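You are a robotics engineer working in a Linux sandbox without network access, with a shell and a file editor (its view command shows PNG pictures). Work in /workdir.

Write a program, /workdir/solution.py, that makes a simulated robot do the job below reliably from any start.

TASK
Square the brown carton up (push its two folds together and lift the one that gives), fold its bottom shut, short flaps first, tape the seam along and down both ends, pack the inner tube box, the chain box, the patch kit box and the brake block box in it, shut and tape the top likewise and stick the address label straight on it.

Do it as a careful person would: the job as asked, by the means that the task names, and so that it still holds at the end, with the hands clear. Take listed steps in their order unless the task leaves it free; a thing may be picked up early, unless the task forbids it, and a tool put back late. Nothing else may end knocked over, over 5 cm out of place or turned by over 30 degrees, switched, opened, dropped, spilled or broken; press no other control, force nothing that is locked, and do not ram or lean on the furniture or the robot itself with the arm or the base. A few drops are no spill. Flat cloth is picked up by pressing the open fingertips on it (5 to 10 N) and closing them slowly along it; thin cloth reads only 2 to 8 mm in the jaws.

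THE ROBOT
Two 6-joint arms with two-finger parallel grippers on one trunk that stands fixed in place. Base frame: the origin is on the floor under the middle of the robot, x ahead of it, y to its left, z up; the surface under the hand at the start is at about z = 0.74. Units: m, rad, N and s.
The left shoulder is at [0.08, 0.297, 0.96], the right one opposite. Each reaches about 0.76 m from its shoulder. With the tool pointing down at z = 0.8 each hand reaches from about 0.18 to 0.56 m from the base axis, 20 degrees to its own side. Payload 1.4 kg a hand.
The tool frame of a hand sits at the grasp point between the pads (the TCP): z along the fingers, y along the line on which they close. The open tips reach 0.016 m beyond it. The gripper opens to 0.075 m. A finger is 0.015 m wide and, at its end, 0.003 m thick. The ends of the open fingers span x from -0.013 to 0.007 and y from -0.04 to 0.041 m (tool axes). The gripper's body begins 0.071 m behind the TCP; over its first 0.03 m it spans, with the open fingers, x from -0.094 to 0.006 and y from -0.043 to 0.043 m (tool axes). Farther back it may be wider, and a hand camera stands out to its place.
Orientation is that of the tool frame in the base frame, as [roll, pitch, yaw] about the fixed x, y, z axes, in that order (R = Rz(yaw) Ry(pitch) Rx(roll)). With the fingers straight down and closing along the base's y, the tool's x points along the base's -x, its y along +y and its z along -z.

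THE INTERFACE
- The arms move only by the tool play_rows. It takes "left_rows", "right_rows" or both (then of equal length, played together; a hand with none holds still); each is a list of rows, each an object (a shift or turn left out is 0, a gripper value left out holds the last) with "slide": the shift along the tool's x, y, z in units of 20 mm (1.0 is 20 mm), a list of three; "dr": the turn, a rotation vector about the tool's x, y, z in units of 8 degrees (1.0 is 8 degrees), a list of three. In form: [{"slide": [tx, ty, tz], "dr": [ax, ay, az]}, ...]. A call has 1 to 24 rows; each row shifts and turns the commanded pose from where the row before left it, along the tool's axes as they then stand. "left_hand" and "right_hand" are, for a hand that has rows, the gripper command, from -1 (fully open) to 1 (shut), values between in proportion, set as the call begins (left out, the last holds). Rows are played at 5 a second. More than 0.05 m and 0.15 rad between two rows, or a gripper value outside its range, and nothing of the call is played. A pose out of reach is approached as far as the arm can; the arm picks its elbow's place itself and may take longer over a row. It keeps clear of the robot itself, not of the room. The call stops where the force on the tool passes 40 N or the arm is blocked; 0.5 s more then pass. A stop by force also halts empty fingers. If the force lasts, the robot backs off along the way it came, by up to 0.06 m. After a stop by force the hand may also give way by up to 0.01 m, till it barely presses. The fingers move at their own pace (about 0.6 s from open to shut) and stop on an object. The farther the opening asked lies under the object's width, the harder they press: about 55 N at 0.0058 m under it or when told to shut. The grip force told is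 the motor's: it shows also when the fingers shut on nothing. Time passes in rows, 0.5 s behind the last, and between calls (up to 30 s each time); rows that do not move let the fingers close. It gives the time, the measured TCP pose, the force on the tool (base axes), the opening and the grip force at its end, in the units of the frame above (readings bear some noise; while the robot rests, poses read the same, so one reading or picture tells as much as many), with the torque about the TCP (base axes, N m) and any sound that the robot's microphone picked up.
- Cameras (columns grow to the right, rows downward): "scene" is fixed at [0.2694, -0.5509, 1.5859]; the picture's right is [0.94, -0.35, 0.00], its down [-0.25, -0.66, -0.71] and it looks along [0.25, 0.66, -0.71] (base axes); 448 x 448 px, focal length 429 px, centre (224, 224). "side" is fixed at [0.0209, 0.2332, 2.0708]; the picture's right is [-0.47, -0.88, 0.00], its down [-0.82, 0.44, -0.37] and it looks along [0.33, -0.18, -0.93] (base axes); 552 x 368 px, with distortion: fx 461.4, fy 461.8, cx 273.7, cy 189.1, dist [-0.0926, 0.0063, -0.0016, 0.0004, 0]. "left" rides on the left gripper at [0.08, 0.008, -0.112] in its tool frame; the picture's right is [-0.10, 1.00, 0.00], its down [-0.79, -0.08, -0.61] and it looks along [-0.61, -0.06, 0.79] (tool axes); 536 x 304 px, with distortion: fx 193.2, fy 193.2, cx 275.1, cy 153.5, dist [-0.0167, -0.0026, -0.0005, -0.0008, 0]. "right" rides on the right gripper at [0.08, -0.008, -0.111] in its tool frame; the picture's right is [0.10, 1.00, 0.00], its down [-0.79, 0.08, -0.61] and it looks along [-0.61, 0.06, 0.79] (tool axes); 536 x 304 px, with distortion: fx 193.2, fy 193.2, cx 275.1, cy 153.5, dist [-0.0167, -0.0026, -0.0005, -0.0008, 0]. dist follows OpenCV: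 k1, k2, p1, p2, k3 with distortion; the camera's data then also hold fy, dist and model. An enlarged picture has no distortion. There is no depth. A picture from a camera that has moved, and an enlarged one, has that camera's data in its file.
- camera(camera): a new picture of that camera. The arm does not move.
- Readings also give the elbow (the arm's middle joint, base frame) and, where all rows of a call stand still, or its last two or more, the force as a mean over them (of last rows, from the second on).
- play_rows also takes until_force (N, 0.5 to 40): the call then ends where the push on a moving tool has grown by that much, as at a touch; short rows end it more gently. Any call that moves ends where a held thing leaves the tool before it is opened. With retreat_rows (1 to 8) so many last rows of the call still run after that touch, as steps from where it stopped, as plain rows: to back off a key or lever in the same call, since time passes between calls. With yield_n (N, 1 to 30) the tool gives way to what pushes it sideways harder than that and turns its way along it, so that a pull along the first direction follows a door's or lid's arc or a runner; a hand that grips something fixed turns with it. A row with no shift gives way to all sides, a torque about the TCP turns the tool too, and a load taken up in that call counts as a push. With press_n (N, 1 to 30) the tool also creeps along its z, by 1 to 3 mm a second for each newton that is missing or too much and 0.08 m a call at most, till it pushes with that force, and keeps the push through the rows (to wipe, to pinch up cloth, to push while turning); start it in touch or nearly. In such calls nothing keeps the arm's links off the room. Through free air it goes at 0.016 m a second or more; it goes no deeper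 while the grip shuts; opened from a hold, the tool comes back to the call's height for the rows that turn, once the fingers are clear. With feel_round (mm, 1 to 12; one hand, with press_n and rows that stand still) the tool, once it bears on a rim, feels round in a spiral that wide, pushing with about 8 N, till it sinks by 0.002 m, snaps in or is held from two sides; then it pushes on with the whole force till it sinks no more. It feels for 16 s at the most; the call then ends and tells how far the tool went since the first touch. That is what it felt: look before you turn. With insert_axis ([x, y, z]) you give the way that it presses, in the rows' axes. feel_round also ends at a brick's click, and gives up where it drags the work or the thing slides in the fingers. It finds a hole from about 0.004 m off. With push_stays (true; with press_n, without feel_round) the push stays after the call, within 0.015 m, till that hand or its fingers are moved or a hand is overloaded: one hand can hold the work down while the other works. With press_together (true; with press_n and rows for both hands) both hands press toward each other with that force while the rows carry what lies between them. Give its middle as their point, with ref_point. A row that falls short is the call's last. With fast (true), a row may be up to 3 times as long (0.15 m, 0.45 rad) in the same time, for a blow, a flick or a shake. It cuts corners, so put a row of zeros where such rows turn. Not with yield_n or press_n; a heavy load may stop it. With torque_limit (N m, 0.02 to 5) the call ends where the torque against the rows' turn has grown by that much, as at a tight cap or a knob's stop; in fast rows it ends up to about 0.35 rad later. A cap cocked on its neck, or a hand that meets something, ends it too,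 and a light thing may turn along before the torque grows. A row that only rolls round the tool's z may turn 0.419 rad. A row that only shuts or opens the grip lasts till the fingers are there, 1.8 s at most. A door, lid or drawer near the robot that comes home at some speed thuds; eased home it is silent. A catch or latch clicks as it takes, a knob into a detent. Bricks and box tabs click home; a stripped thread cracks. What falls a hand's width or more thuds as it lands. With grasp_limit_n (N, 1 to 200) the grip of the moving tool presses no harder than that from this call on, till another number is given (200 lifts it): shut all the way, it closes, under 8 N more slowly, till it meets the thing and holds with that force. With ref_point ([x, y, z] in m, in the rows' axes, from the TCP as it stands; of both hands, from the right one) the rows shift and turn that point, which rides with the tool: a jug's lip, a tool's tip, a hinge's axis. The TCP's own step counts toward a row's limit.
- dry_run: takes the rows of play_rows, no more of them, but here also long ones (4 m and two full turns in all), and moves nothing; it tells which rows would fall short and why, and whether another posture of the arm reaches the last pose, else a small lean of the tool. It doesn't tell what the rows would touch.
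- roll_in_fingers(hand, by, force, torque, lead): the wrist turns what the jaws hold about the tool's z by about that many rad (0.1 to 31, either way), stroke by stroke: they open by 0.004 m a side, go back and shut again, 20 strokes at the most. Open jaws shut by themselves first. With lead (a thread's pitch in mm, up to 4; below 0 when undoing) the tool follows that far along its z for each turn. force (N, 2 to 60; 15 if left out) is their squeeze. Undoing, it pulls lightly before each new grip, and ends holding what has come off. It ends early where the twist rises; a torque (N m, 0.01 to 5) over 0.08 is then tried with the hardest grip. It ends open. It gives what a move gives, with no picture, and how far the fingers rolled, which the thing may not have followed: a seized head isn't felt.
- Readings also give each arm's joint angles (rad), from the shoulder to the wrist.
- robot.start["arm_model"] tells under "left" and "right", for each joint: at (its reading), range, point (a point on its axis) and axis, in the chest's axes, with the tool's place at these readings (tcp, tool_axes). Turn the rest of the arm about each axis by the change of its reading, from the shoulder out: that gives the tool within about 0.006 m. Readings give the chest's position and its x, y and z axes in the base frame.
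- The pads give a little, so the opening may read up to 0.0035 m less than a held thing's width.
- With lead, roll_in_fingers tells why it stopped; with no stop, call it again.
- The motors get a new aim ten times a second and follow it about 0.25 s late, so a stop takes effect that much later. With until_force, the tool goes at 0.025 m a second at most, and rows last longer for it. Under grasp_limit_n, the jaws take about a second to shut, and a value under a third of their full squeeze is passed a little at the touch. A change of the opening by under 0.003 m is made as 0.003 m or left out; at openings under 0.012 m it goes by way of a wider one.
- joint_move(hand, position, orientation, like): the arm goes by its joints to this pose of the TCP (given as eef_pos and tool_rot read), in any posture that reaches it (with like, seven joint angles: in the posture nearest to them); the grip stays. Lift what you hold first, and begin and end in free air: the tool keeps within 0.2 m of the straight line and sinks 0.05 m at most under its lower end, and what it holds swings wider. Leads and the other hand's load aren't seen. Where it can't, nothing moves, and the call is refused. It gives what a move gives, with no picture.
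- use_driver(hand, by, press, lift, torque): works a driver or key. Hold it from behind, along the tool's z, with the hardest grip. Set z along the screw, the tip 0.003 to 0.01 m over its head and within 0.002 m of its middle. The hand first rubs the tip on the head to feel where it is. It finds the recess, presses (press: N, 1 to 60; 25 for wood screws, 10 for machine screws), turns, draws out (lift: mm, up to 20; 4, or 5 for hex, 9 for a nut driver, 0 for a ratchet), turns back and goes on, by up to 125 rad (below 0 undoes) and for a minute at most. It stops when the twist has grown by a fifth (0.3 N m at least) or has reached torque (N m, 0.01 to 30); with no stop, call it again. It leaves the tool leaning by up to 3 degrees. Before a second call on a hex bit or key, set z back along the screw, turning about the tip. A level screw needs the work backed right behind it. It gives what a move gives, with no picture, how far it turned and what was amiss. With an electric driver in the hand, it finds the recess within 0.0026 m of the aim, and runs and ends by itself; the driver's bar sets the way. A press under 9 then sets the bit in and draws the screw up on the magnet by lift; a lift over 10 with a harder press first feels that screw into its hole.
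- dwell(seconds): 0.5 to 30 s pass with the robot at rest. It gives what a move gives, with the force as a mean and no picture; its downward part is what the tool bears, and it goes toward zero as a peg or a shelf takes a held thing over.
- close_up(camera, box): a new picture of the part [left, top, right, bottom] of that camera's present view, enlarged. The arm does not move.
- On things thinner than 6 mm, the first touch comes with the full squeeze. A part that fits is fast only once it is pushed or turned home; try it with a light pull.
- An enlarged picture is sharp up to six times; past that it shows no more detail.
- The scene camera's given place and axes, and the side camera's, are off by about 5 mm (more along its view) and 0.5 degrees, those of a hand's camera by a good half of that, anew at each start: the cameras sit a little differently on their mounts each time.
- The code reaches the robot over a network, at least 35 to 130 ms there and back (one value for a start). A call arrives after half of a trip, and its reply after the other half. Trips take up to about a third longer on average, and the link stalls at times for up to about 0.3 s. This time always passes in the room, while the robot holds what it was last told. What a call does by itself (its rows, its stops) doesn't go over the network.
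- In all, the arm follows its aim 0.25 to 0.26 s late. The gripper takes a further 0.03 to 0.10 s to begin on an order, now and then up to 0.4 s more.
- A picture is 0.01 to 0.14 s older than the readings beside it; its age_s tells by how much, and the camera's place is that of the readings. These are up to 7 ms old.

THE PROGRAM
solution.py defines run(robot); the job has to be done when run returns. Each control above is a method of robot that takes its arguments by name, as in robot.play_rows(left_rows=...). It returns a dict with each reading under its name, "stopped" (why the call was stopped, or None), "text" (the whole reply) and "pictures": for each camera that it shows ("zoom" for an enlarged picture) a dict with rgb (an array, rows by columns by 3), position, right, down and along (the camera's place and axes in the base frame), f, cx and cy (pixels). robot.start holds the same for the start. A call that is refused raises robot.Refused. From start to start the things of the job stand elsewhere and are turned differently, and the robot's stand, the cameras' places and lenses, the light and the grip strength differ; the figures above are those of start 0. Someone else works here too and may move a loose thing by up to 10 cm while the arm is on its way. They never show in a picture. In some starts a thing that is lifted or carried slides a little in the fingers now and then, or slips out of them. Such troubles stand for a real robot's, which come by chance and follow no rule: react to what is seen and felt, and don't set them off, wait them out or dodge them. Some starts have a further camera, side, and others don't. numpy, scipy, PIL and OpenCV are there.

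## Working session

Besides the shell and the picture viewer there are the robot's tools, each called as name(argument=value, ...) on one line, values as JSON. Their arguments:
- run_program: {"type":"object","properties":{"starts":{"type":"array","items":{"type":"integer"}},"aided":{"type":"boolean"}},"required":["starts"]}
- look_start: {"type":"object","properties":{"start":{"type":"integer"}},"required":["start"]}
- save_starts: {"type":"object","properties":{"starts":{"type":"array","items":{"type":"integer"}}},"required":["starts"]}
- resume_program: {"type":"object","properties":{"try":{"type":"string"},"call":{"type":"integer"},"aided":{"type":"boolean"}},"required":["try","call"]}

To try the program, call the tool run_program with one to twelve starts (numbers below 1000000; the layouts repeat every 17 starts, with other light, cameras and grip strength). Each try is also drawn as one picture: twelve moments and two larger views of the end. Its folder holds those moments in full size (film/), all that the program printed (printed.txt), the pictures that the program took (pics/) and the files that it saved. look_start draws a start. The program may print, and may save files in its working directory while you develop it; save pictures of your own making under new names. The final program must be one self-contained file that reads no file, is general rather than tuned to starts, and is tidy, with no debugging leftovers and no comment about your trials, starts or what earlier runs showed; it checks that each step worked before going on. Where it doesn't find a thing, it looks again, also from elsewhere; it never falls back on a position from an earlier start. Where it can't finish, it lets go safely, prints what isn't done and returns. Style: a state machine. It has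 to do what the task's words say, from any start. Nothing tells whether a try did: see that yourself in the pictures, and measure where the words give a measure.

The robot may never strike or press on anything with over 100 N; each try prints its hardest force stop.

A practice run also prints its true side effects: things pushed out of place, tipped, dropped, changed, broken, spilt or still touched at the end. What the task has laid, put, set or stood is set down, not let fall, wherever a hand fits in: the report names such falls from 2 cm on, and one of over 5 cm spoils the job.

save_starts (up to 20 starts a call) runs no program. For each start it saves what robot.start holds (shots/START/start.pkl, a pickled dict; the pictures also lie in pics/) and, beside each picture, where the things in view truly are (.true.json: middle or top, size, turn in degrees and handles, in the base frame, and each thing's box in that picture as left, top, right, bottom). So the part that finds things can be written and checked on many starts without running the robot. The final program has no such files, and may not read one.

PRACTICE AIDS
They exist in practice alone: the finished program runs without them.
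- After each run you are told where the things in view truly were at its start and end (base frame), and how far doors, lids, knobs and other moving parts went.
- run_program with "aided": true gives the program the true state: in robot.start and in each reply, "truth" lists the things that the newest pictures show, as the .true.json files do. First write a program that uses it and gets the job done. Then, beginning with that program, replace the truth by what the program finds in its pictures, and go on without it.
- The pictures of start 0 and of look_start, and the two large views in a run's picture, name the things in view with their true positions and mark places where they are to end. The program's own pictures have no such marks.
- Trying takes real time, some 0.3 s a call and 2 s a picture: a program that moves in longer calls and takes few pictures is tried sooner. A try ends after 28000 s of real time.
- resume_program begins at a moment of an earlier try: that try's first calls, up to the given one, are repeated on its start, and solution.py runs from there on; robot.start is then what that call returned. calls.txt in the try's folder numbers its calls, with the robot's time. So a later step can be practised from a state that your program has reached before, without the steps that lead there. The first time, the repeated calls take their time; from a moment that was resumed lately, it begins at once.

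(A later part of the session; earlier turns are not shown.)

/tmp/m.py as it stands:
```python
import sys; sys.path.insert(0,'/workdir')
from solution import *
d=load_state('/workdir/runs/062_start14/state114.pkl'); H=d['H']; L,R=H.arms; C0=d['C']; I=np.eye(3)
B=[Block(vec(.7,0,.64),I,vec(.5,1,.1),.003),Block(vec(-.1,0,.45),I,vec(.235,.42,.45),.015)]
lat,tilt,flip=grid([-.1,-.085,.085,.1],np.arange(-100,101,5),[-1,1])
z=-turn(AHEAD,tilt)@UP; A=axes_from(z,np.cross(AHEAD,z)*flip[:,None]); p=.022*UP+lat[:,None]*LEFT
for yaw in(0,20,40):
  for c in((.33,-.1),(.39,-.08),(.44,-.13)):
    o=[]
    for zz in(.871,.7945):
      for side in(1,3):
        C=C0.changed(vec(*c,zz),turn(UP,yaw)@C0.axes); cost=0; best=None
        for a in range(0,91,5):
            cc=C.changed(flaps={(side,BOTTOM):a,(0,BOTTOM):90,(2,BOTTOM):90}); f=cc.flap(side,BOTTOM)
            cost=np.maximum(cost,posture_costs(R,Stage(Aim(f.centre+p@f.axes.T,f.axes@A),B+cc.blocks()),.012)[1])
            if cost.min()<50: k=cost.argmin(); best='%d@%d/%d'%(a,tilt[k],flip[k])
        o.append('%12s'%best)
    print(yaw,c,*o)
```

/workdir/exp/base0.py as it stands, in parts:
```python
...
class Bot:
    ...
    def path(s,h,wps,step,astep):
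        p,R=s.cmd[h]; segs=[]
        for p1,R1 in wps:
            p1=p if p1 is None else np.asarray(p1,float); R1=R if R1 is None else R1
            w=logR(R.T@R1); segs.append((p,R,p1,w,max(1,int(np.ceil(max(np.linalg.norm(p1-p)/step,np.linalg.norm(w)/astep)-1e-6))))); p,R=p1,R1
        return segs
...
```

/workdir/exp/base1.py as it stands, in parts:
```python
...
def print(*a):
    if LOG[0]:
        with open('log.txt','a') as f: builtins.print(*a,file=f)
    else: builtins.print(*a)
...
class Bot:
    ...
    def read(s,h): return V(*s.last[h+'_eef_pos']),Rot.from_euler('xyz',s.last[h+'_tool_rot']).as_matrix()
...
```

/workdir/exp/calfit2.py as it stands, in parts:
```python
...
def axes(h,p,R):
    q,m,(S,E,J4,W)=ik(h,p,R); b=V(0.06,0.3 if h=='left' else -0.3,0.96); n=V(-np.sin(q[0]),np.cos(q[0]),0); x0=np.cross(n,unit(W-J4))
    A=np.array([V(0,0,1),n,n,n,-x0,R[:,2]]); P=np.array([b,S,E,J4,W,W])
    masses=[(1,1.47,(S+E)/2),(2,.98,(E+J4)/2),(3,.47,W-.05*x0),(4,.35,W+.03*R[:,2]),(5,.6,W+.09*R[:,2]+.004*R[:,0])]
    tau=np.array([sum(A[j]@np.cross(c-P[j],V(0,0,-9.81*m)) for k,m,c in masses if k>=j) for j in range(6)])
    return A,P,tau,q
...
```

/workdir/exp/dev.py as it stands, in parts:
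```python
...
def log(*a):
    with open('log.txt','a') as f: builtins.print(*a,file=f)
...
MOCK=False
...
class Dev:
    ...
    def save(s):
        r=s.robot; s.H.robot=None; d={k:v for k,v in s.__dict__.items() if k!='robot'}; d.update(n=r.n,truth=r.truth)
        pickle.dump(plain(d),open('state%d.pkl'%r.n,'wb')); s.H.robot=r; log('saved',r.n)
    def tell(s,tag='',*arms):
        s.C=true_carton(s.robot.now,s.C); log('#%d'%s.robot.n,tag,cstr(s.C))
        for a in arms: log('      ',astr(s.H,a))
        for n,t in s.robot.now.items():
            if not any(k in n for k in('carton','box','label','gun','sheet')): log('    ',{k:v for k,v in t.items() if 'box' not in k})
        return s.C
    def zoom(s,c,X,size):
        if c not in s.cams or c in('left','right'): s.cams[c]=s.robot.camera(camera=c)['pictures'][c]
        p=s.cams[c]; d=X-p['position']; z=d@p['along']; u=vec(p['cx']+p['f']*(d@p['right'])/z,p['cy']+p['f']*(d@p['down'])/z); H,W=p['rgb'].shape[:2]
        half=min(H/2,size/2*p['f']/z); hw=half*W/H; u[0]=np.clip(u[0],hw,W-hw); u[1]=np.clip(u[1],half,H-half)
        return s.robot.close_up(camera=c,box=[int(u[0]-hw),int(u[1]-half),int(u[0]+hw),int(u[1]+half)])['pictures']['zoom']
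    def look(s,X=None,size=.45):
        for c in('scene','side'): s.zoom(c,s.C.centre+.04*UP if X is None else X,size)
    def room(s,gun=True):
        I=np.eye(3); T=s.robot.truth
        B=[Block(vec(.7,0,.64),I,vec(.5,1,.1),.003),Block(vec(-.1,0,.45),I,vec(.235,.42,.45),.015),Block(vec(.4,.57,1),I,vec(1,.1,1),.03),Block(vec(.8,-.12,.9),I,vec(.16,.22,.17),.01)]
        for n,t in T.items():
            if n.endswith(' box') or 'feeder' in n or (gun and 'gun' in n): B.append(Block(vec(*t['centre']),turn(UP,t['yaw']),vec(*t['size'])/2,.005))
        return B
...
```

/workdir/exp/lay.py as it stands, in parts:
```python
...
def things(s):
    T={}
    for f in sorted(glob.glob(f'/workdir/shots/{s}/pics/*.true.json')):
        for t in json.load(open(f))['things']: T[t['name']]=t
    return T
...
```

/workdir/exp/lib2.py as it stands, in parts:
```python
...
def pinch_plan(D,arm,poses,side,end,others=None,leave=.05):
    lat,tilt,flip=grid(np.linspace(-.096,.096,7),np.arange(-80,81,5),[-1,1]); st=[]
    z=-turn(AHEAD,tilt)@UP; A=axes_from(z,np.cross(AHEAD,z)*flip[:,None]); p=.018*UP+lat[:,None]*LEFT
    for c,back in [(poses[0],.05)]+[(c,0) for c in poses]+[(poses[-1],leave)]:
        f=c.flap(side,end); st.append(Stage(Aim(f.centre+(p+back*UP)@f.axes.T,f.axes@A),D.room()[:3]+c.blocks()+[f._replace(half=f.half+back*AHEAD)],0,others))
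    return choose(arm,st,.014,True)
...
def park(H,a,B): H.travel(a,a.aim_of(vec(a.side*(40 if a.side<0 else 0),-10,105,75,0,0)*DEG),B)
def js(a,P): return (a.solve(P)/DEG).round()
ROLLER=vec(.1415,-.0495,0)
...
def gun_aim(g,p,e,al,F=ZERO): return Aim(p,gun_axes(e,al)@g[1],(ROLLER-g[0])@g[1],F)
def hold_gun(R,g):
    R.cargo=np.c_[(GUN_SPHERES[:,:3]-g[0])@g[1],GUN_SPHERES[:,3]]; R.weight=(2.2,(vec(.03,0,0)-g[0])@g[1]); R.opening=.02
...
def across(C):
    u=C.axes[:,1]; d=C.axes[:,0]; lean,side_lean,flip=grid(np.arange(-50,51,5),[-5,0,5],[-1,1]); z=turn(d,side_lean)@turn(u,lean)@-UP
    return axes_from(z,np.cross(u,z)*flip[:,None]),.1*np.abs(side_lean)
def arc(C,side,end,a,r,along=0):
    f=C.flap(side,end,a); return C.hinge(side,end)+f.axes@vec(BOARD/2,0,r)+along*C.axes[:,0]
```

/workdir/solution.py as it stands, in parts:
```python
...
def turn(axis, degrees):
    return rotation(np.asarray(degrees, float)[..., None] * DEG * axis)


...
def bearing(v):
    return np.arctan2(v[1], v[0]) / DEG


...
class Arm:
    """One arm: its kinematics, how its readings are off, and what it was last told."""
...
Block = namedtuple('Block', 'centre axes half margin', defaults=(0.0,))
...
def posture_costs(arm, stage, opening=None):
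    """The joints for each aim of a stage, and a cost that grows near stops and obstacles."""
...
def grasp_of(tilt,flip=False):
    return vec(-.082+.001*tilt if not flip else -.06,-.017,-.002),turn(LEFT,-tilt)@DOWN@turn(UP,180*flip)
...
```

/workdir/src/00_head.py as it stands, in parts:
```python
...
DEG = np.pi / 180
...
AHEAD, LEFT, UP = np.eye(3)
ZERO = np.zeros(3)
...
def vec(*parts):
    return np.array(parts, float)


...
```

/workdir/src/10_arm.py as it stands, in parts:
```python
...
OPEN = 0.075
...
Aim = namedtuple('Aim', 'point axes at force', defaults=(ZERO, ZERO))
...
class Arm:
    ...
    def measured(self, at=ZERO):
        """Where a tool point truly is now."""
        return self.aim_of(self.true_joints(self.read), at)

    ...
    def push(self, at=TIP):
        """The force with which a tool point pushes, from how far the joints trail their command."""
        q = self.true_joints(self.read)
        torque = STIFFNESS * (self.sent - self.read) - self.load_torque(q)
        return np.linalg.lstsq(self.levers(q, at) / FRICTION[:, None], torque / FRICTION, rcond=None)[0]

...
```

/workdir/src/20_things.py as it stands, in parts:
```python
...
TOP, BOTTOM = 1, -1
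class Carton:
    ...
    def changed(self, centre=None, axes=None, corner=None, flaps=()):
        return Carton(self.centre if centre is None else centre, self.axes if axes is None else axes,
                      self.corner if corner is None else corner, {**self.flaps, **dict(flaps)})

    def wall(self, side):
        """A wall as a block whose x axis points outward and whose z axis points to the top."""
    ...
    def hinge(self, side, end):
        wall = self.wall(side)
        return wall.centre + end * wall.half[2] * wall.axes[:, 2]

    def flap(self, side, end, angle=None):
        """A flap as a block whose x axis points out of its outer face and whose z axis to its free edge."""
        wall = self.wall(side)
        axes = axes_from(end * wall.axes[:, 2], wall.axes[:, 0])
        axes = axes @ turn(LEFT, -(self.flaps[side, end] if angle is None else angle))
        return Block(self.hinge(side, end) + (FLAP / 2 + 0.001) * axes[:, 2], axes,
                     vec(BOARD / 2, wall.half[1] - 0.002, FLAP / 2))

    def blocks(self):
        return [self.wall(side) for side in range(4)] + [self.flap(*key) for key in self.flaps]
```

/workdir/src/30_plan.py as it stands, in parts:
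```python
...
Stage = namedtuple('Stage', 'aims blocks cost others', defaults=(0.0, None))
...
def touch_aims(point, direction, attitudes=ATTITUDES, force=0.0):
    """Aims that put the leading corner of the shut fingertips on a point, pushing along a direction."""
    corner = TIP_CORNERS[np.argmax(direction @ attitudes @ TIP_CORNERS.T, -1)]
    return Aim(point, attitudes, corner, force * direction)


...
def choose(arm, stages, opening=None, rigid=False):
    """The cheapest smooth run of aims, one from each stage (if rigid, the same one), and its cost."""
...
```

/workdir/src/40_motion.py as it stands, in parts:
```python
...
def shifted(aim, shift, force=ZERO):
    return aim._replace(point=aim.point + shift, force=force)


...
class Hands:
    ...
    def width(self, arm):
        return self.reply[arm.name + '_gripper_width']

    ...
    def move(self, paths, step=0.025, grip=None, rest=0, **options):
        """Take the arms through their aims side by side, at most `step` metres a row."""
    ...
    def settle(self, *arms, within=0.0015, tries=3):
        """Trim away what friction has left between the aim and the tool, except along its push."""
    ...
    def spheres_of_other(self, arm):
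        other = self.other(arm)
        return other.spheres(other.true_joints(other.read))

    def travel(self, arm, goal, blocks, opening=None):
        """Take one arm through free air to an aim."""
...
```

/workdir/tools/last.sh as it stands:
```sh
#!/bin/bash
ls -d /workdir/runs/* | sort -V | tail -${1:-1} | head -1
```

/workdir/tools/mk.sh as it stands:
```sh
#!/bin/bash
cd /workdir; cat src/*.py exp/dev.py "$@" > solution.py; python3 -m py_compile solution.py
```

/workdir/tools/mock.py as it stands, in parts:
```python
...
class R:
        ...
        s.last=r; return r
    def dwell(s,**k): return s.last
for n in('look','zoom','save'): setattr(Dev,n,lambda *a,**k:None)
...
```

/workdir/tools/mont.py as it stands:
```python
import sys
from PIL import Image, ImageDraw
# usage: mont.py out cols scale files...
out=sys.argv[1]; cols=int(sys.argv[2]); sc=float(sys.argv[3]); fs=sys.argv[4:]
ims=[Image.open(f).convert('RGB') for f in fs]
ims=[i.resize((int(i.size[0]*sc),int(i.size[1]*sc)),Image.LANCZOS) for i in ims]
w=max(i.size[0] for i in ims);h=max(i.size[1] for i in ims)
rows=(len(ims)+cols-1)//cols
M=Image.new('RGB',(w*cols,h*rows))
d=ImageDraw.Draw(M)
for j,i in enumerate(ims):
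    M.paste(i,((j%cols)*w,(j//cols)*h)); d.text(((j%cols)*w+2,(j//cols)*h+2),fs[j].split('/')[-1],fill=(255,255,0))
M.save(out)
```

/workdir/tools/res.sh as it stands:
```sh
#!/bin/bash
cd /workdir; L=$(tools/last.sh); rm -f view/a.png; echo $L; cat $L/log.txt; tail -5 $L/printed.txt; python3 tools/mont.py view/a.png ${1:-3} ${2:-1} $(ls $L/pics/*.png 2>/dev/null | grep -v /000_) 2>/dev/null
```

```bash
cd /workdir && tools/res.sh 4 0.7 | cut -c1-200
```

```text
/workdir/runs/065_start14
#121 start [ 0.394 -0.046  0.872] yaw 92/0 z [ 0.  0. -1.] th 88 B0=87 B1=65 B2=89
0.008584731654053499 [-34.  25.  85.  48. -28.  49.] [ 0.016 -0.573 -0.819] [-0.023  0.819 -0.574]
#126 on [ 0.395 -0.046  0.871] yaw 92/-0 z [-0. -0. -1.] th 88 B0=87 B1=67 B2=89
       l [0.419 0.013 0.948] err [ 0  2 -3] dq [-0.1  0.6 -0.1  0.8  1.3  0.3] F [ 0.5 -0.1 -3.7] w 0.0000
#127 open [ 0.395 -0.046  0.871] yaw 92/-0 z [-0. -0. -1.] th 88 B0=87 B1=67 B2=89
#128 right out [ 0.395 -0.046  0.871] yaw 92/-0 z [-0. -0. -1.] th 88 B0=87 B1=67 B2=89
#129 far shut [ 0.394 -0.046  0.871] yaw 91/-0 z [-0. -0. -1.] th 88 B0=90 B1=90 B2=90
       l [0.409 0.015 0.915] err [-3  3 -9] dq [ 0.   1.5  1.   4.5  3.7 -0.6] F [ -0.1   0.9 -11.9] w 0.0000
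0.1671696682701469 [ 56. -20. 128.  28.  -9. -31.] [ 41.  -3. 127.  10.   1. -41.]
saved 134
#135 near [ 0.394 -0.046  0.871] yaw 91/-0 z [-0. -0. -1.] th 88 B0=90 B1=90 B2=90
       r [ 0.311 -0.065  0.985] err [ 0  0 -1] dq [-0.3  0.3 -0.  -1.2  0.8 -0.7] F [ 3.5  2.4 -3.9] w 0.0000
#136 near [ 0.398 -0.046  0.871] yaw 91/-0 z [-0. -0. -1.] th 88 B0=90 T1=4 B1=90 B2=90 B3=4
       r [ 0.326 -0.065  0.986] err [3 0 0] dq [-0.3  0.3 -0.3 -2.  -0.6 -1. ] F [ 3.9  1.4 -2.2] w 0.0000
#137 near [ 0.405 -0.046  0.871] yaw 91/-0 z [-0. -0. -1.] th 88 B0=90 T1=8 B1=90 B2=90 T3=-7 B3=10
       r [ 0.339 -0.065  0.985] err [6 0 2] dq [-0.2  0.4 -0.2 -2.4 -1.1 -1. ] F [ 4.8  1.4 -2.6] w 0.0000
#138 near [ 0.41  -0.046  0.871] yaw 91/-0 z [-0.01 -0.   -1.  ] th 88 B0=90 T1=11 B1=90 B2=90 T3=-5 B3=11
       r [ 0.345 -0.065  0.977] err [ 1 -1 -1] dq [-0.4  0.5 -0.1 -2.4 -1.1 -1.3] F [ 6.7  2.  -5.1] w 0.0000
#139 near [ 0.417 -0.046  0.87 ] yaw 91/0 z [-0.02 -0.   -1.  ] th 88 B0=90 T1=15 B1=90 B2=90 T3=-5 B3=12
       r [ 0.348 -0.067  0.958] err [ -8  -3 -11] dq [-0.5  0.5  0.  -2.6 -1.7 -1.6] F [ 7.   1.6 -5.5] w 0.0000
#140 near [ 0.422 -0.046  0.869] yaw 92/-0 z [-0.02 -0.   -1.  ] th 88 B0=90 T1=18 B1=90 B2=90 T3=-6 B3=6
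       r [ 0.349 -0.071  0.936] err [-19  -7 -19] dq [-0.4  0.4  0.2 -3.7 -2.3 -1.7] F [ 7.3  1.5 -5.5] w 0.0000
#141 near [ 0.425 -0.047  0.869] yaw 94/-0 z [-0.02 -0.   -1.  ] th 88 B0=90 T1=18 B1=90 B2=90 T3=-5 B3=2
       r [ 0.344 -0.073  0.915] err [-31  -9 -26] dq [-0.6  0.5 -0.1 -4.2 -2.7 -1.8] F [ 7.8  1.4 -6.3] w 0.0000
#142 near [ 0.425 -0.047  0.869] yaw 94/-0 z [-0.02 -0.   -1.  ] th 88 B0=90 T1=18 B1=90 B2=90 T3=-5
       r [ 0.343 -0.076  0.896] err [-34 -12 -28] dq [-0.4  0.4  0.2 -4.1 -2.2 -0.9] F [ 6.7  1.6 -6.3] w 0.0000
#146 op [ 0.425 -0.042  0.871] yaw 103/0 z [-0. -0. -1.] th 88 B0=90 T1=8 B1=90 B2=90
       l [0.423 0.014 0.923] err [21  3 -2] dq [-0.5  0.5  0.4  5.7 -0.7 -2.1] F [-3.5 -0.1 -4.4] w 0.0196
#147 op [ 0.427 -0.04   0.871] yaw 104/-0 z [-0. -0. -1.] th 88 B0=90 T1=8 B1=90 B2=90
       l [0.412 0.015 0.92 ] err [20  4 -4] dq [-0.4  0.1  0.8  5.1 -1.2 -1.9] F [-3.7  0.2 -2.5] w 0.0395
#151  [ 0.431 -0.041  0.871] yaw 107/-0 z [-0. -0. -1.] th 88 B0=92 T1=7 B1=90 B2=90
       l [0.409 0.016 0.915] err [17  5 -9] dq [-0.2  1.4  0.6 10.   0.5 -1.9] F [-4.1  1.7 -8.8] w 0.0399
saved 153
```

```bash
cd /workdir
sed -i 's/posture_costs(R,/posture_costs(arm,/; s/for side in(1,3):/for arm,side in((R,1),(L,3),(L,1)):/; s/for yaw in(0,20,40)/for yaw in(-15,0,15,30,45,60)/' /tmp/m.py; python3 /tmp/m.py
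```

```text
-15 (0.33, -0.1)      75@70/1     75@90/-1     70@-75/1      70@80/1     75@85/-1    70@-65/-1
-15 (0.39, -0.08)      75@55/1     75@90/-1    70@-50/-1      70@80/1     75@90/-1    70@-50/-1
-15 (0.44, -0.13)      75@55/1     75@90/-1     70@-80/1      75@70/1     75@90/-1     70@-75/1
0 (0.33, -0.1)      75@50/1     75@80/-1     70@-70/1      75@60/1     75@75/-1     60@-60/1
0 (0.39, -0.08)      75@50/1     75@85/-1     70@-70/1      75@60/1     75@80/-1     65@-65/1
0 (0.44, -0.13)      50@40/1     75@85/-1     70@-80/1      75@45/1     75@80/-1     70@-70/1
15 (0.33, -0.1)      60@25/1     75@70/-1     70@-70/1      75@45/1     75@60/-1     60@-60/1
15 (0.39, -0.08)      50@40/1     75@70/-1     70@-70/1      60@25/1     75@65/-1     60@-60/1
15 (0.44, -0.13)         None     75@70/-1     70@-70/1      50@40/1     75@70/-1     65@-65/1
30 (0.33, -0.1)      50@40/1     75@65/-1     70@-70/1      60@25/1      50@5/-1     55@-60/1
30 (0.39, -0.08)         None     75@65/-1     70@-70/1      50@20/1     75@60/-1     60@-60/1
30 (0.44, -0.13)         None     75@70/-1     70@-70/1    50@-40/-1     75@65/-1     65@-65/1
45 (0.33, -0.1)     50@-35/1     70@60/-1     70@-70/1      55@-5/1      50@5/-1     50@-65/1
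45 (0.39, -0.08)    50@-40/-1     75@60/-1     70@-70/1    60@-25/-1      50@5/-1     60@-60/1
45 (0.44, -0.13)    50@-40/-1     75@65/-1     70@-75/1    70@-50/-1     75@60/-1     70@-75/1
60 (0.33, -0.1)    60@-30/-1     70@60/-1     70@-80/1      55@-5/1     50@10/-1     45@-25/1
60 (0.39, -0.08)    70@-50/-1     75@60/-1     70@-75/1    60@-30/-1     50@10/-1     55@-60/1
60 (0.44, -0.13)    70@-60/-1     75@65/-1     70@-75/1    70@-80/-1     70@60/-1     65@-65/1
```

```bash
cd /workdir && cat > exp/e29.py <<'E'
def run(robot):
    D=Dev(robot,'/workdir/runs/064_start14/state121.pkl'); H=D.H; L,R=H.arms
    C=D.tell('start'); B=D.room()[:3]
    poses=[C.changed(flaps={(3,BOTTOM):a}) for a in(0,15,30,45,58,68,38)]
    P,c=pinch_plan(D,L,poses,3,BOTTOM,H.spheres_of_other(L)); log(c,js(L,P[1]),js(L,P[-3]),P[1].point,P[1].axes[:,2])
    H.travel(L,P[0],B+C.blocks(),.03); H.settle(L); H.move({L:P[1]},step=.012); H.move({},grip={L:0},rest=3); D.tell('pinch',L)
    H.move({L:P[2:-2]},step=.008); D.tell('bent',L); H.move({L:P[-2]}); H.move({},grip={L:.025},rest=2); H.move({L:P[-1]}); C=D.tell('free')
    if MOCK: C=poses[-1]
    A,k=across(C); st=[]; ops=[]; u=C.wall(3).axes[:,0]
    for a,up,F in((30,.05,0),(30,0,0),(45,0,2),(62,0,5),(75,0,9),(90,0,13)):
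        p=arc(C,3,BOTTOM,a,.06,.075); op=.045
        st.append(Stage(Aim(p-op/2*u+up*UP,A,touch_aims(p,-UP,A).at*vec(1,0,1),-F*UP),B+C.blocks()[:4],k,H.spheres_of_other(L) if a<70 else None))
    S,c=choose(L,st,op,True); log(c,js(L,S[-1]),S[-1].axes[:,2],S[-1].axes[:,0])
    H.travel(L,S[0],B+C.blocks(),op); H.settle(L)
    for s in S[1:4]: H.move({L:s},step=.008); D.tell('on',L)
    H.move({},grip={R:.014},rest=2); H.move({R:shifted(R.aim,-.07*LEFT)},step=.01); D.tell('right out')
    H.move({L:S[4:]},step=.006); C=D.tell('shut',L)
    park(H,R,B+D.C.blocks()); D.tell('',L); D.look(); D.save()
E
tools/mk.sh exp/lib2.py exp/e29.py && python3 tools/mock.py runs/064_start14/state121.pkl | cut -c1-250 | grep -v '^#\|^   '
```

```text
1.5178509436482381 [-23. -11. 147. -23. -64.  21.] [-15.  25. 127. -34. -82. -40.] [0.309 0.051 0.982] [ 0.029 -0.984 -0.177]
0.0 [-28.  12. 108.  29. -42.  49.] [ 0.022 -0.766 -0.643] [-0.018  0.643 -0.766]
mock ok: 22 calls 146 rows ~45 s, cpu 0.6
```

resume_program(try="064_start14", call=121, aided=true)

```text
start 14: the program ran to its end; ended at 276 s after 23 calls; force stops 0; side effects: none; picture: runs/066_start14/film.png
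truly, at the start (base frame, m): brown carton middle [0.4, -0.04, 0.742], turned -90.0 degrees; inner tube box middle [0.32, 0.155, 0.761], turned 2.0 degrees; brown carton inside top [0.355, -0.04, 0.823], turned -90.0 degrees; chain box middle [0.298, 0.248, 0.755], turned 59.0 degrees; patch kit box middle [0.45, 0.15, 0.752], turned -93.0 degrees; brake block box middle [0.423, 0.265, 0.755], turned -76.0 degrees; address label middle [0.575, 0.19, 0.815], turned -90.0 degrees; brown carton left bottom flap middle [0.313, -0.01, 0.748], turned to 0.0 degrees (shut 90.0, open 0.0); brown carton front bottom flap middle [0.309, -0.04, 0.742], turned to 0.0 degrees (shut 90.0, open 0.0); brown carton back bottom flap middle [0.309, -0.2, 0.751], turned to 0.0 degrees (shut 90.0, open 0.0); brown carton left wall middle [0.4, -0.01, 0.748], turned to 2.0 degrees (shut 90.0, open 0.0); brown carton right bottom flap middle [0.312, -0.23, 0.745], turned to -0.0 degrees (shut 90.0, open 0.0); brown carton back wall middle [0.4, -0.2, 0.751], turned to 178.0 degrees (shut 90.0, open 0.0); brown carton right wall middle [0.4, -0.23, 0.745], turned to 2.0 degrees (shut 90.0, open 0.0); brown carton left top flap middle [0.487, -0.01, 0.748], turned to 0.0 degrees (shut 90.0, open 0.0); brown carton front top flap middle [0.491, -0.04, 0.742], turned to 0.0 degrees (shut 90.0, open 0.0)
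truly, at the end (base frame, m): brown carton middle [0.338, -0.057, 0.871], turned -109.0 degrees; inner tube box middle [0.32, 0.155, 0.761], turned 2.0 degrees; brown carton inside top [0.415, -0.084, 0.916], turned -109.0 degrees; chain box middle [0.298, 0.248, 0.755], turned 59.0 degrees; patch kit box middle [0.45, 0.15, 0.752], turned -93.0 degrees; brake block box middle [0.423, 0.265, 0.755], turned -76.0 degrees; address label middle [0.575, 0.19, 0.815], turned -90.0 degrees; brown carton left wall middle [0.452, 0.021, 0.871], turned to 89.2 degrees (shut 90.0, open 0.0); brown carton left bottom flap middle [0.438, -0.017, 0.921], turned to 85.7 degrees (shut 90.0, open 0.0); brown carton front bottom flap middle [0.356, -0.063, 0.958], turned to 28.2 degrees (shut 90.0, open 0.0); brown carton left top flap middle [0.452, 0.021, 0.784], turned to 0.0 degrees (shut 90.0, open 0.0); brown carton front top flap middle [0.338, -0.057, 0.78], turned to 0.7 degrees (shut 90.0, open 0.0); brown carton back bottom flap middle [0.469, -0.104, 0.955], turned to 37.0 degrees (shut 90.0, open 0.0); brown carton back wall middle [0.492, -0.113, 0.871], turned to 90.8 degrees (shut 90.0, open 0.0); brown carton right bottom flap middle [0.392, -0.152, 0.921], turned to 86.7 degrees (shut 90.0, open 0.0); brown carton back top flap middle [0.492, -0.112, 0.78], turned to 0.3 degrees (shut 90.0, open 0.0)
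truly, parts that move: brown carton left bottom flap turns from 90 (shut) to 0 (open) degrees: 0 at the start, 0 to 89 on the way, 85.7 at the end; brown carton front bottom flap turns from 90 (shut) to 0 (open) degrees: 0 at the start, -1.5 to 64.9 on the way, 28.2 at the end; brown carton back bottom flap turns from 90 (shut) to 0 (open) degrees: 0 at the start, 0 to 65.6 on the way, 37 at the end; brown carton left wall turns from 90 (shut) to 0 (open) degrees: 2 at the start, 2 to 89.2 on the way, 89.2 at the end; brown carton right bottom flap turns from 90 (shut) to 0 (open) degrees: -0 at the start, -0 to 89.1 on the way, 86.7 at the end; brown carton back wall turns from 90 (shut) to 0 (open) degrees: 178 at the start, 90.8 to 178 on the way, 90.8 at the end; brown carton right wall turns from 90 (shut) to 0 (open) degrees: 2 at the start, 2 to 89.2 on the way, 89.2 at the end; brown carton left top flap turns from 90 (shut) to 0 (open) degrees: 0 at the start, 0 to 0 on the way, 0 at the end
```

```bash
cd /workdir && tools/res.sh 4 0.8 | cut -c1-200
```

```text
/workdir/runs/066_start14
#121 start [ 0.394 -0.046  0.872] yaw 92/0 z [ 0.  0. -1.] th 88 B0=87 B1=65 B2=89
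1.517685609466442 [-23. -11. 147. -22. -64.  21.] [-15.  25. 127. -33. -82. -39.] [0.309 0.051 0.982] [ 0.028 -0.984 -0.178]
#127 pinch [ 0.394 -0.046  0.873] yaw 92/0 z [ 0.01  0.01 -1.  ] th 88 B0=87 B1=65 B2=89
       l [0.312 0.052 0.98 ] err [ 2  1 -2] dq [-0.1  0.1 -0.1 -0.2 -0.5 -0.1] F [-0.3 -1.   0.2] w 0.0024
#128 bent [ 0.395 -0.048  0.872] yaw 91/0 z [-0. -0. -1.] th 88 B0=89 B1=66 B2=89 B3=65
       l [0.366 0.053 0.945] err [ 2  0 -1] dq [ 0.   0.2  0.3 -1.4 -0.4 -3.5] F [ 0.7 -1.5  4.1] w 0.0024
#131 free [ 0.394 -0.046  0.872] yaw 91/0 z [ 0.    0.01 -1.  ] th 88 B0=88 B1=65 B2=89 B3=31
0.0 [-28.  13. 108.  30. -42.  49.] [ 0.017 -0.766 -0.643] [-0.012  0.643 -0.766]
#136 on [ 0.394 -0.046  0.873] yaw 91/0 z [ 0.    0.01 -1.  ] th 88 B0=88 B1=65 B2=89 B3=31
       l [0.359 0.03  0.975] err [-2  0 -1] dq [-0.1  0.5 -0.4 -0.7 -0.3 -0.2] F [ 0.4 -2.1 -1.7] w 0.0444
#137 on [ 0.396 -0.047  0.872] yaw 91/0 z [ 0.    0.01 -1.  ] th 88 B0=88 B1=65 B2=89 B3=39
       l [0.369 0.034 0.963] err [-5  4 -4] dq [-0.2  0.3 -0.4  0.7  1.9  0.7] F [ 1.  -0.8 -3.5] w 0.0448
#138 on [ 0.397 -0.047  0.871] yaw 91/0 z [ 0.  0. -1.] th 88 B0=89 B1=66 B2=89 B3=55
       l [0.373 0.037 0.944] err [-12   6  -9] dq [ 0.   0.6  0.1 -0.6  2.9  1.2] F [ 2.3 -1.4 -5.6] w 0.0448
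#140 right out [ 0.415 -0.085  0.871] yaw 71/0 z [ 0. -0. -1.] th 89 B0=86 B1=43 B2=87 B3=28
#141 shut [ 0.415 -0.085  0.871] yaw 71/0 z [ 0. -0. -1.] th 89 B0=86 B1=43 B2=87 B3=28
       l [0.372 0.063 0.889] err [-20  32 -37] dq [ 0.   0.2 -0.1 -0.4  0.2  0.1] F [ 0.4 -0.6 -1.1] w 0.0444
#142  [ 0.415 -0.085  0.871] yaw 71/0 z [ 0.  0. -1.] th 89 B0=86 B1=37 B2=87 B3=28
       l [0.372 0.063 0.888] err [-20  32 -37] dq [-0.   0.2 -0.2 -0.3  0.2  0.3] F [ 0.4 -0.5 -1. ] w 0.0444
saved 144
```

```bash
cd /workdir && python3 - <<'E'
s=open('exp/e29.py').read()
i=s.index("    A,k=across(C)"); j=s.index("    park(H,R")
s=s[:i]+'''    A,k=across(C); k=k+2*np.maximum(A[:,2,2]+.87,0); st=[]; ops=[]; u=C.wall(3).axes[:,0]; D.save()
    for a,up,F in((27,.05,0),(27,0,0),(42,0,2),(55,0,4),(68,0,5),(80,0,6),(90,0,8)):
        p=arc(C,3,BOTTOM,a,.06,.07); op=min(OPEN,(p-arc(C,1,BOTTOM,max(a,66),.06))@u); ops.append(op)
        st.append(Stage(Aim(p-op/2*u+up*UP,A,touch_aims(p,-UP,A).at*vec(1,0,1),-F*C.flap(3,BOTTOM,a).axes[:,0]-(a>60)*4*C.flap(1,BOTTOM,a).axes[:,0]),B+C.blocks()[:4],k,H.spheres_of_other(L) if a<70 else None))
    S,c=choose(L,st,OPEN,True); log(c,js(L,S[-1]),S[-1].axes[:,2],S[-1].axes[:,0],vec(*ops))
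    H.travel(L,S[0],B+C.blocks(),OPEN); H.settle(L)
    for s,op in zip(S[1:5],ops[1:5]): H.move({L:s},step=.008,grip={L:op}); D.tell('on',L)
    H.move({},grip={R:.022},rest=2); D.tell('open'); H.move({R:shifted(R.aim,-.07*LEFT)},step=.01); D.tell('right out')
    for s,op in zip(S[5:],ops[5:]): H.move({L:s},step=.008,grip={L:op}); D.tell('shut',L)
'''+s[j:]
open('exp/e29.py','w').write(s)
E
tools/mk.sh exp/lib2.py exp/e29.py && python3 tools/mock.py runs/064_start14/state121.pkl | cut -c1-250 | grep -v '^#\|^   '
```

```text
1.5178509436482381 [-23. -11. 147. -23. -64.  21.] [-15.  25. 127. -34. -82. -40.] [0.309 0.051 0.982] [ 0.029 -0.984 -0.177]
0.015897312536539587 [-36.  21.  89.  50. -23.  48.] [ 0.014 -0.5   -0.866] [-0.024  0.866 -0.5  ] [0.075 0.075 0.07  0.061 0.053 0.046 0.043]
mock ok: 24 calls 147 rows ~46 s, cpu 0.4
```

resume_program(try="064_start14", call=121, aided=true)

```text
start 14: the program ran to its end; ended at 274 s after 22 calls; force stops 0; side effects: spares carton back bottom is still touched; spares carton front bottom is still touched; picture: runs/067_start14/film.png
truly, at the start (base frame, m): brown carton middle [0.4, -0.04, 0.742], turned -90.0 degrees; inner tube box middle [0.32, 0.155, 0.761], turned 2.0 degrees; brown carton inside top [0.355, -0.04, 0.823], turned -90.0 degrees; chain box middle [0.298, 0.248, 0.755], turned 59.0 degrees; patch kit box middle [0.45, 0.15, 0.752], turned -93.0 degrees; brake block box middle [0.423, 0.265, 0.755], turned -76.0 degrees; address label middle [0.575, 0.19, 0.815], turned -90.0 degrees; brown carton left bottom flap middle [0.313, -0.01, 0.748], turned to 0.0 degrees (shut 90.0, open 0.0); brown carton front bottom flap middle [0.309, -0.04, 0.742], turned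 to 0.0 degrees (shut 90.0, open 0.0); brown carton back bottom flap middle [0.309, -0.2, 0.751], turned to 0.0 degrees (shut 90.0, open 0.0); brown carton left wall middle [0.4, -0.01, 0.748], turned to 2.0 degrees (shut 90.0, open 0.0); brown carton right bottom flap middle [0.312, -0.23, 0.745], turned to -0.0 degrees (shut 90.0, open 0.0); brown carton back wall middle [0.4, -0.2, 0.751], turned to 178.0 degrees (shut 90.0, open 0.0); brown carton right wall middle [0.4, -0.23, 0.745], turned to 2.0 degrees (shut 90.0, open 0.0); brown carton left top flap middle [0.487, -0.01, 0.748], turned to 0.0 degrees (shut 90.0, open 0.0); brown carton front top flap middle [0.491, -0.04, 0.742], turned to 0.0 degrees (shut 90.0, open 0.0)
truly, at the end (base frame, m): brown carton middle [0.322, -0.047, 0.871], turned -90.0 degrees; inner tube box middle [0.32, 0.155, 0.761], turned 2.0 degrees; brown carton inside top [0.403, -0.047, 0.916], turned -90.0 degrees; chain box middle [0.298, 0.248, 0.755], turned 59.0 degrees; patch kit box middle [0.45, 0.15, 0.752], turned -93.0 degrees; brake block box middle [0.423, 0.265, 0.755], turned -76.0 degrees; address label middle [0.575, 0.19, 0.815], turned -90.0 degrees; brown carton left bottom flap middle [0.403, 0.022, 0.918], turned to 90.0 degrees (shut 90.0, open 0.0); brown carton left wall middle [0.404, 0.062, 0.871], turned to 88.2 degrees (shut 90.0, open 0.0); brown carton front bottom flap middle [0.362, -0.047, 0.922], turned to 90.3 degrees (shut 90.0, open 0.0); brown carton back bottom flap middle [0.445, -0.052, 0.922], turned to 90.3 degrees (shut 90.0, open 0.0); brown carton back wall middle [0.485, -0.053, 0.871], turned to 91.8 degrees (shut 90.0, open 0.0); brown carton right bottom flap middle [0.404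, -0.121, 0.918], turned to 90.0 degrees (shut 90.0, open 0.0); brown carton front top flap middle [0.321, -0.047, 0.78], turned to -1.3 degrees (shut 90.0, open 0.0); brown carton right wall middle [0.403, -0.161, 0.871], turned to 88.2 degrees (shut 90.0, open 0.0); brown carton back top flap middle [0.484, -0.053, 0.78], turned to 2.0 degrees (shut 90.0, open 0.0)
truly, parts that move: brown carton left bottom flap turns from 90 (shut) to 0 (open) degrees: 0 at the start, 0 to 90 on the way, 90 at the end; brown carton front bottom flap turns from 90 (shut) to 0 (open) degrees: 0 at the start, -1.5 to 90.3 on the way, 90.3 at the end; brown carton back bottom flap turns from 90 (shut) to 0 (open) degrees: 0 at the start, 0 to 90.3 on the way, 90.3 at the end; brown carton left wall turns from 90 (shut) to 0 (open) degrees: 2 at the start, 2 to 88.5 on the way, 88.2 at the end; brown carton right bottom flap turns from 90 (shut) to 0 (open) degrees: -0 at the start, -0 to 90 on the way, 90 at the end; brown carton back wall turns from 90 (shut) to 0 (open) degrees: 178 at the start, 91.5 to 178 on the way, 91.8 at the end; brown carton right wall turns from 90 (shut) to 0 (open) degrees: 2 at the start, 2 to 88.5 on the way, 88.2 at the end; brown carton left top flap turns from 90 (shut) to 0 (open) degrees: 0 at the start, 0 to 0 on the way, 0 at the end
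```

```bash
cd /workdir && tools/res.sh 4 0.8 | cut -c1-200 | tail -n +8
```

```text
#131 free [ 0.393 -0.046  0.873] yaw 91/1 z [ 0.    0.01 -1.  ] th 88 B0=88 B1=65 B2=89 B3=31
saved 131
0.015897289954422522 [-36.  21.  89.  51. -23.  49.] [ 0.011 -0.5   -0.866] [-0.019  0.866 -0.5  ] [0.075 0.075 0.07  0.061 0.053 0.046 0.043]
#133 on [ 0.394 -0.046  0.873] yaw 91/1 z [ 0.    0.01 -1.  ] th 88 B0=88 B1=65 B2=89 B3=30
       l [0.373 0.027 0.977] err [ 0  2 -2] dq [ 0.  -0.2 -0.1 -1.   0.1  0.4] F [0.5 0.1 1.7] w 0.0745
#134 on [ 0.397 -0.047  0.872] yaw 91/0 z [ 0.    0.01 -1.  ] th 88 B0=88 B1=65 B2=89 B3=40
       l [0.388 0.027 0.968] err [ 4  2 -2] dq [ 0.1  0.1 -0.  -1.9  0.9  0.7] F [ 1.8 -0.3 -1. ] w 0.0707
#135 on [ 0.399 -0.048  0.872] yaw 90/0 z [ 0.  0. -1.] th 88 B0=88 B1=66 B2=89 B3=53
       l [0.394 0.028 0.957] err [ 6  3 -3] dq [ 0.1  0.6 -0.3 -1.3  1.6  1.2] F [ 2.2 -0.3 -3.4] w 0.0619
#136 on [ 0.402 -0.048  0.872] yaw 89/-0 z [ 0. -0. -1.] th 88 B0=89 B1=69 B2=89 B3=58
       l [0.39  0.028 0.947] err [-2  2 -1] dq [-0.1  1.5  0.5  3.2  1.6 -0.3] F [ -0.3  -0.7 -11.2] w 0.0536
#137 open [ 0.401 -0.048  0.871] yaw 89/0 z [ 0.  0. -1.] th 88 B0=89 B1=75 B2=89 B3=63
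#138 right out [ 0.401 -0.05   0.871] yaw 90/0 z [ 0.  0. -1.] th 88 B0=89 B1=75 B2=89 B3=63
#139 shut [ 0.402 -0.05   0.871] yaw 90/0 z [ 0.  0. -1.] th 88 B0=90 B1=87 B2=90 B3=82
       l [0.388 0.028 0.927] err [-4  2 -9] dq [-0.2  0.9  0.1  2.3  3.8 -0.3] F [ 0.9  1.7 -7.2] w 0.0455
#140 shut [ 0.403 -0.05   0.871] yaw 90/0 z [ 0.  0. -1.] th 88 B0=90 B1=90 B2=90 B3=90
       l [0.387 0.029 0.919] err [-4  3 -7] dq [-0.   1.4  0.6  3.1  3.5 -0.4] F [  0.6   1.  -11.1] w 0.0423
#141  [ 0.404 -0.05   0.871] yaw 90/0 z [-0.  0. -1.] th 88 B0=90 B1=90 B2=90 B3=90
       l [0.388 0.029 0.919] err [-4  3 -7] dq [-0.1  1.4  0.5  3.3  3.6 -0.4] F [  0.5   1.  -11.1] w 0.0423
saved 143
```

View /workdir/view/a.png

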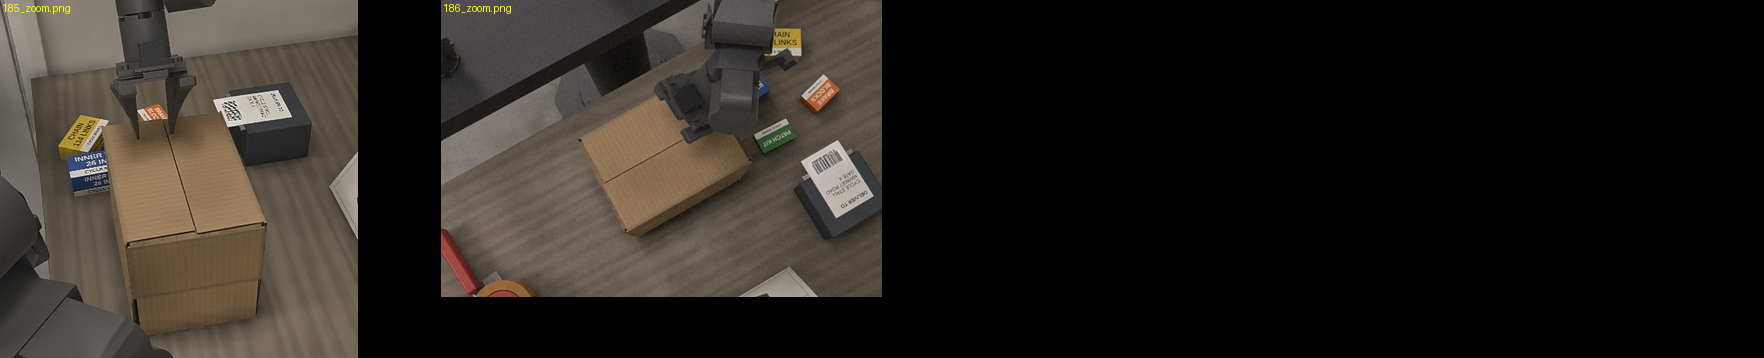

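```bash
cd /workdir
cat > /tmp/m.py <<'E'
import sys; sys.path.insert(0,'/workdir'); sys.path.insert(0,'/workdir/exp')
from solution import *
from lay import things
R=Arm('right'); I=np.eye(3)
B=[Block(vec(.7,0,.64),I,vec(.5,1,.1),.003),Block(vec(-.1,0,.45),I,vec(.235,.42,.45),.015)]
for s in range(17):
    T=things(s); t=[v for k,v in T.items() if 'gun' in k]
    if not t: print(s); continue
    t=t[0]; c=vec(*t['centre']); y0=bearing(c-t['handles'][0])-10.4; o=[]
    for flip,tilt in((0,30),(0,10),(1,0),(1,10),(1,20)):
        g=grasp_of(tilt,flip); ys=np.arange(-30,121,5); G=turn(UP,y0+ys)
        cost=np.max([posture_costs(R,Stage(Aim(c+G@g[0]+h*UP,G@g[1]),B),.06)[1] for h in(0,.06)],0); ok=ys[cost<1.5]
        o.append('%9s'%('%d..%d'%(ok.min(),ok.max()) if len(ok) else '-'))
    print('%2d'%s,c,'%3.0f'%y0,*o)
E
python3 /tmp/m.py
```

```text
 0 [ 0.498 -0.383  0.769]   5   -30..85   -30..90   35..105    35..90    30..80
1
2
3
4
5
6
7
8
9
10
11
12
13
14
15
16
```

```bash
cd /workdir && cat >> exp/lib2.py <<'E'
def gun_blocks(c,G): return [Block(c+G@vec(.065,0,0),G,vec(.088,.062,.029)),Block(c+G@vec(-.088,-.017,0),G,vec(.065,.011,.022))]
def gunstr(D,g,R):
    m=R.measured((ROLLER-g[0])@g[1]); G=m.axes@g[1].T; t=[v for k,v in D.robot.now.items() if 'gun' in k]; o=m.point-G@ROLLER
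    return 'roller %s z %s dq %s F %s w %.4f'%(m.point,G[:,2].round(2),((R.sent-R.read)/DEG).round(1),R.push(m.at).round(1),D.H.width(R))+(' slip %s %s'%tuple(np.round((vec(*x)-o-G@k)@G*1e3).astype(int) for x,k in((t[0]['centre'],ZERO),(t[0]['handles'][0],vec(-.093,-.017,0)))) if t else '')
E
cat > exp/e30.py <<'E'
def run(robot):
    D=Dev(robot,'/workdir/runs/067_start14/state143.pkl'); H=D.H; L,R=H.arms
    C=D.tell('start'); B=D.room()[:4]+C.blocks(); c=vec(.448,-.433,.769); G=turn(UP,5)
    g=grasp_of(20); at=lambda c,G,h=0:Aim(c+G@g[0]+h*UP,G@g[1])
    H.travel(R,at(c,G,.07),B+gun_blocks(c,G),.055); H.settle(R); H.move({R:at(c,G)},step=.012); H.move({},grip={R:0},rest=4); hold_gun(R,g)
    piv=c+G@vec(.08,0,0); way=[(piv+turn(UP,a)@(c-piv),turn(UP,a)@G) for a in(0,15,30,45)]; c,G=way[-1]
    H.move({R:[at(*w,.008) for w in way]+[at(c,G)]},step=.015); log(gunstr(D,g,R)); R.cargo=R.cargo[:0]; R.weight=(0,ZERO)
    H.move({},grip={R:.055},rest=3); H.move({R:at(c,G,.08)})
    g=grasp_of(5,True); log(js(R,at(c,G)))
    H.travel(R,at(c,G,.07),B+gun_blocks(c,G),.055); H.settle(R); H.move({R:at(c,G)},step=.012); H.move({},grip={R:0},rest=4); hold_gun(R,g)
    H.move({R:at(c,G,.08)},step=.015); D.zoom('scene',c+.08*UP,.4); log(gunstr(D,g,R)); D.g=g; D.gun=c,G; D.save()
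    e=C.axes[:,0]; top=(C.hinge(0,BOTTOM)+C.hinge(2,BOTTOM))/2; top[2]=.9236
    p=top-.15*e-.06*UP; H.travel(R,gun_aim(g,p,e,85),B); H.settle(R); log(gunstr(D,g,R),js(R,R.aim)); D.look(p+.05*UP); D.robot.camera(camera='right'); D.robot.camera(camera='left'); D.save()
E
tools/mk.sh exp/lib2.py exp/e30.py && python3 tools/mock.py runs/067_start14/state143.pkl | cut -c1-250 | grep -v '^#\|^   '
```

```text
roller [ 0.61  -0.407  0.778] z [-0.03 -0.02  1.  ] dq [-0. -0. -0.  0.  0. -0.] F [ 0.3  0.2 -1.4] w 0.0000
[-39.  53.  77.  49.   5.  91.]
roller [ 0.609 -0.407  0.866] z [-0.02 -0.03  1.  ] dq [ 0. -0. -0.  0.  0.  0.] F [ 0.2  0.1 -1.4] w 0.0000
roller [ 0.402 -0.193  0.861] z [-1.   -0.01  0.01] dq [-0. -0. -0.  0.  0.  0.] F [ 0.4  0.3 -2.6] w 0.0000 [ 27. -30. 147. -21. -27.  -2.]Traceback (most recent call last):
  File "/workdir/tools/mock.py", line 32, in <module>
    r=R(); t=time.time(); run(r); print('mock ok: %d calls %d rows ~%.0f s, cpu %.1f'%(r.calls,r.rows,r.rows*.2+r.calls*.7,time.time()-t))
                          ~~~^^^
  File "/workdir/solution.py", line 705, in run
    p=top-.15*e-.06*UP; H.travel(R,gun_aim(g,p,e,85),B); H.settle(R); log(gunstr(D,g,R),js(R,R.aim)); D.look(p+.05*UP); D.robot.camera(camera='right'); D.robot.camera(camera='left'); D.save()
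                                                                                                                        ~~~~~~~~~~~~~~^^^^^^^^^^^^^^^^
  File "/workdir/solution.py", line 536, in f
    try: r=getattr(s.r,name)(**k)
           ~~~~~~~^^^^^^^^^^
AttributeError: 'R' object has no attribute 'camera'
```

```bash
cd /workdir && sed -i 's/    def dwell(s,\*\*k): return s.last/    def dwell(s,**k): return s.last\n    camera=dwell/' tools/mock.py
```

```text
(no output)
```

resume_program(try="067_start14", call=143, aided=true)

```text
start 14: the program ran to its end; ended at 316 s after 24 calls; force stops 0; side effects: spares carton back bottom is still touched; spares carton front bottom is still touched; spares gun is still touched; picture: runs/068_start14/film.png
truly, at the start (base frame, m): brown carton middle [0.4, -0.04, 0.742], turned -90.0 degrees; inner tube box middle [0.32, 0.155, 0.761], turned 2.0 degrees; brown carton inside top [0.355, -0.04, 0.823], turned -90.0 degrees; chain box middle [0.298, 0.248, 0.755], turned 59.0 degrees; patch kit box middle [0.45, 0.15, 0.752], turned -93.0 degrees; brake block box middle [0.423, 0.265, 0.755], turned -76.0 degrees; address label middle [0.575, 0.19, 0.815], turned -90.0 degrees; brown carton left bottom flap middle [0.313, -0.01, 0.748], turned to 0.0 degrees (shut 90.0, open 0.0); brown carton front bottom flap middle [0.309, -0.04, 0.742], turned to 0.0 degrees (shut 90.0, open 0.0); brown carton back bottom flap middle [0.309, -0.2, 0.751], turned to 0.0 degrees (shut 90.0, open 0.0); brown carton left wall middle [0.4, -0.01, 0.748], turned to 2.0 degrees (shut 90.0, open 0.0); brown carton right bottom flap middle [0.312, -0.23, 0.745], turned to -0.0 degrees (shut 90.0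, open 0.0); brown carton back wall middle [0.4, -0.2, 0.751], turned to 178.0 degrees (shut 90.0, open 0.0); brown carton right wall middle [0.4, -0.23, 0.745], turned to 2.0 degrees (shut 90.0, open 0.0); brown carton left top flap middle [0.487, -0.01, 0.748], turned to 0.0 degrees (shut 90.0, open 0.0); brown carton front top flap middle [0.491, -0.04, 0.742], turned to 0.0 degrees (shut 90.0, open 0.0)
truly, at the end (base frame, m): brown carton middle [0.323, -0.047, 0.871], turned -90.0 degrees; inner tube box middle [0.32, 0.155, 0.761], turned 2.0 degrees; brown carton inside top [0.404, -0.047, 0.916], turned -90.0 degrees; chain box middle [0.298, 0.248, 0.755], turned 59.0 degrees; patch kit box middle [0.45, 0.15, 0.752], turned -93.0 degrees; brake block box middle [0.423, 0.265, 0.755], turned -76.0 degrees; address label middle [0.575, 0.19, 0.815], turned -90.0 degrees; brown carton left bottom flap middle [0.404, 0.022, 0.918], turned to 90.0 degrees (shut 90.0, open 0.0); brown carton left wall middle [0.405, 0.062, 0.871], turned to 88.2 degrees (shut 90.0, open 0.0); brown carton front bottom flap middle [0.363, -0.047, 0.922], turned to 90.3 degrees (shut 90.0, open 0.0); red tape gun middle [0.404, -0.233, 1.014], turned -65.0 degrees; brown carton back bottom flap middle [0.445, -0.052, 0.922], turned to 90.3 degrees (shut 90.0, open 0.0); brown carton back wall middle [0.486, -0.053, 0.871], turned to 91.8 degrees (shut 90.0, open 0.0); brown carton right bottom flap middle [0.405, -0.121, 0.918], turned to 90.0 degrees (shut 90.0, open 0.0); brown carton left top flap middle [0.405, 0.062, 0.784], turned to 0.0 degrees (shut 90.0, open 0.0); brown carton front top flap middle [0.321, -0.047, 0.78], turned to -1.8 degrees (shut 90.0, open 0.0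)
truly, parts that move: brown carton left bottom flap turns from 90 (shut) to 0 (open) degrees: 0 at the start, 0 to 90 on the way, 90 at the end; brown carton front bottom flap turns from 90 (shut) to 0 (open) degrees: 0 at the start, -1.5 to 90.3 on the way, 90.3 at the end; brown carton back bottom flap turns from 90 (shut) to 0 (open) degrees: 0 at the start, 0 to 90.3 on the way, 90.3 at the end; brown carton left wall turns from 90 (shut) to 0 (open) degrees: 2 at the start, 2 to 88.5 on the way, 88.2 at the end; brown carton right bottom flap turns from 90 (shut) to 0 (open) degrees: -0 at the start, -0 to 90 on the way, 90 at the end; brown carton back wall turns from 90 (shut) to 0 (open) degrees: 178 at the start, 91.5 to 178 on the way, 91.8 at the end; brown carton right wall turns from 90 (shut) to 0 (open) degrees: 2 at the start, 2 to 88.5 on the way, 88.2 at the end; brown carton left top flap turns from 90 (shut) to 0 (open) degrees: 0 at the start, 0 to 0 on the way, 0 at the end
```

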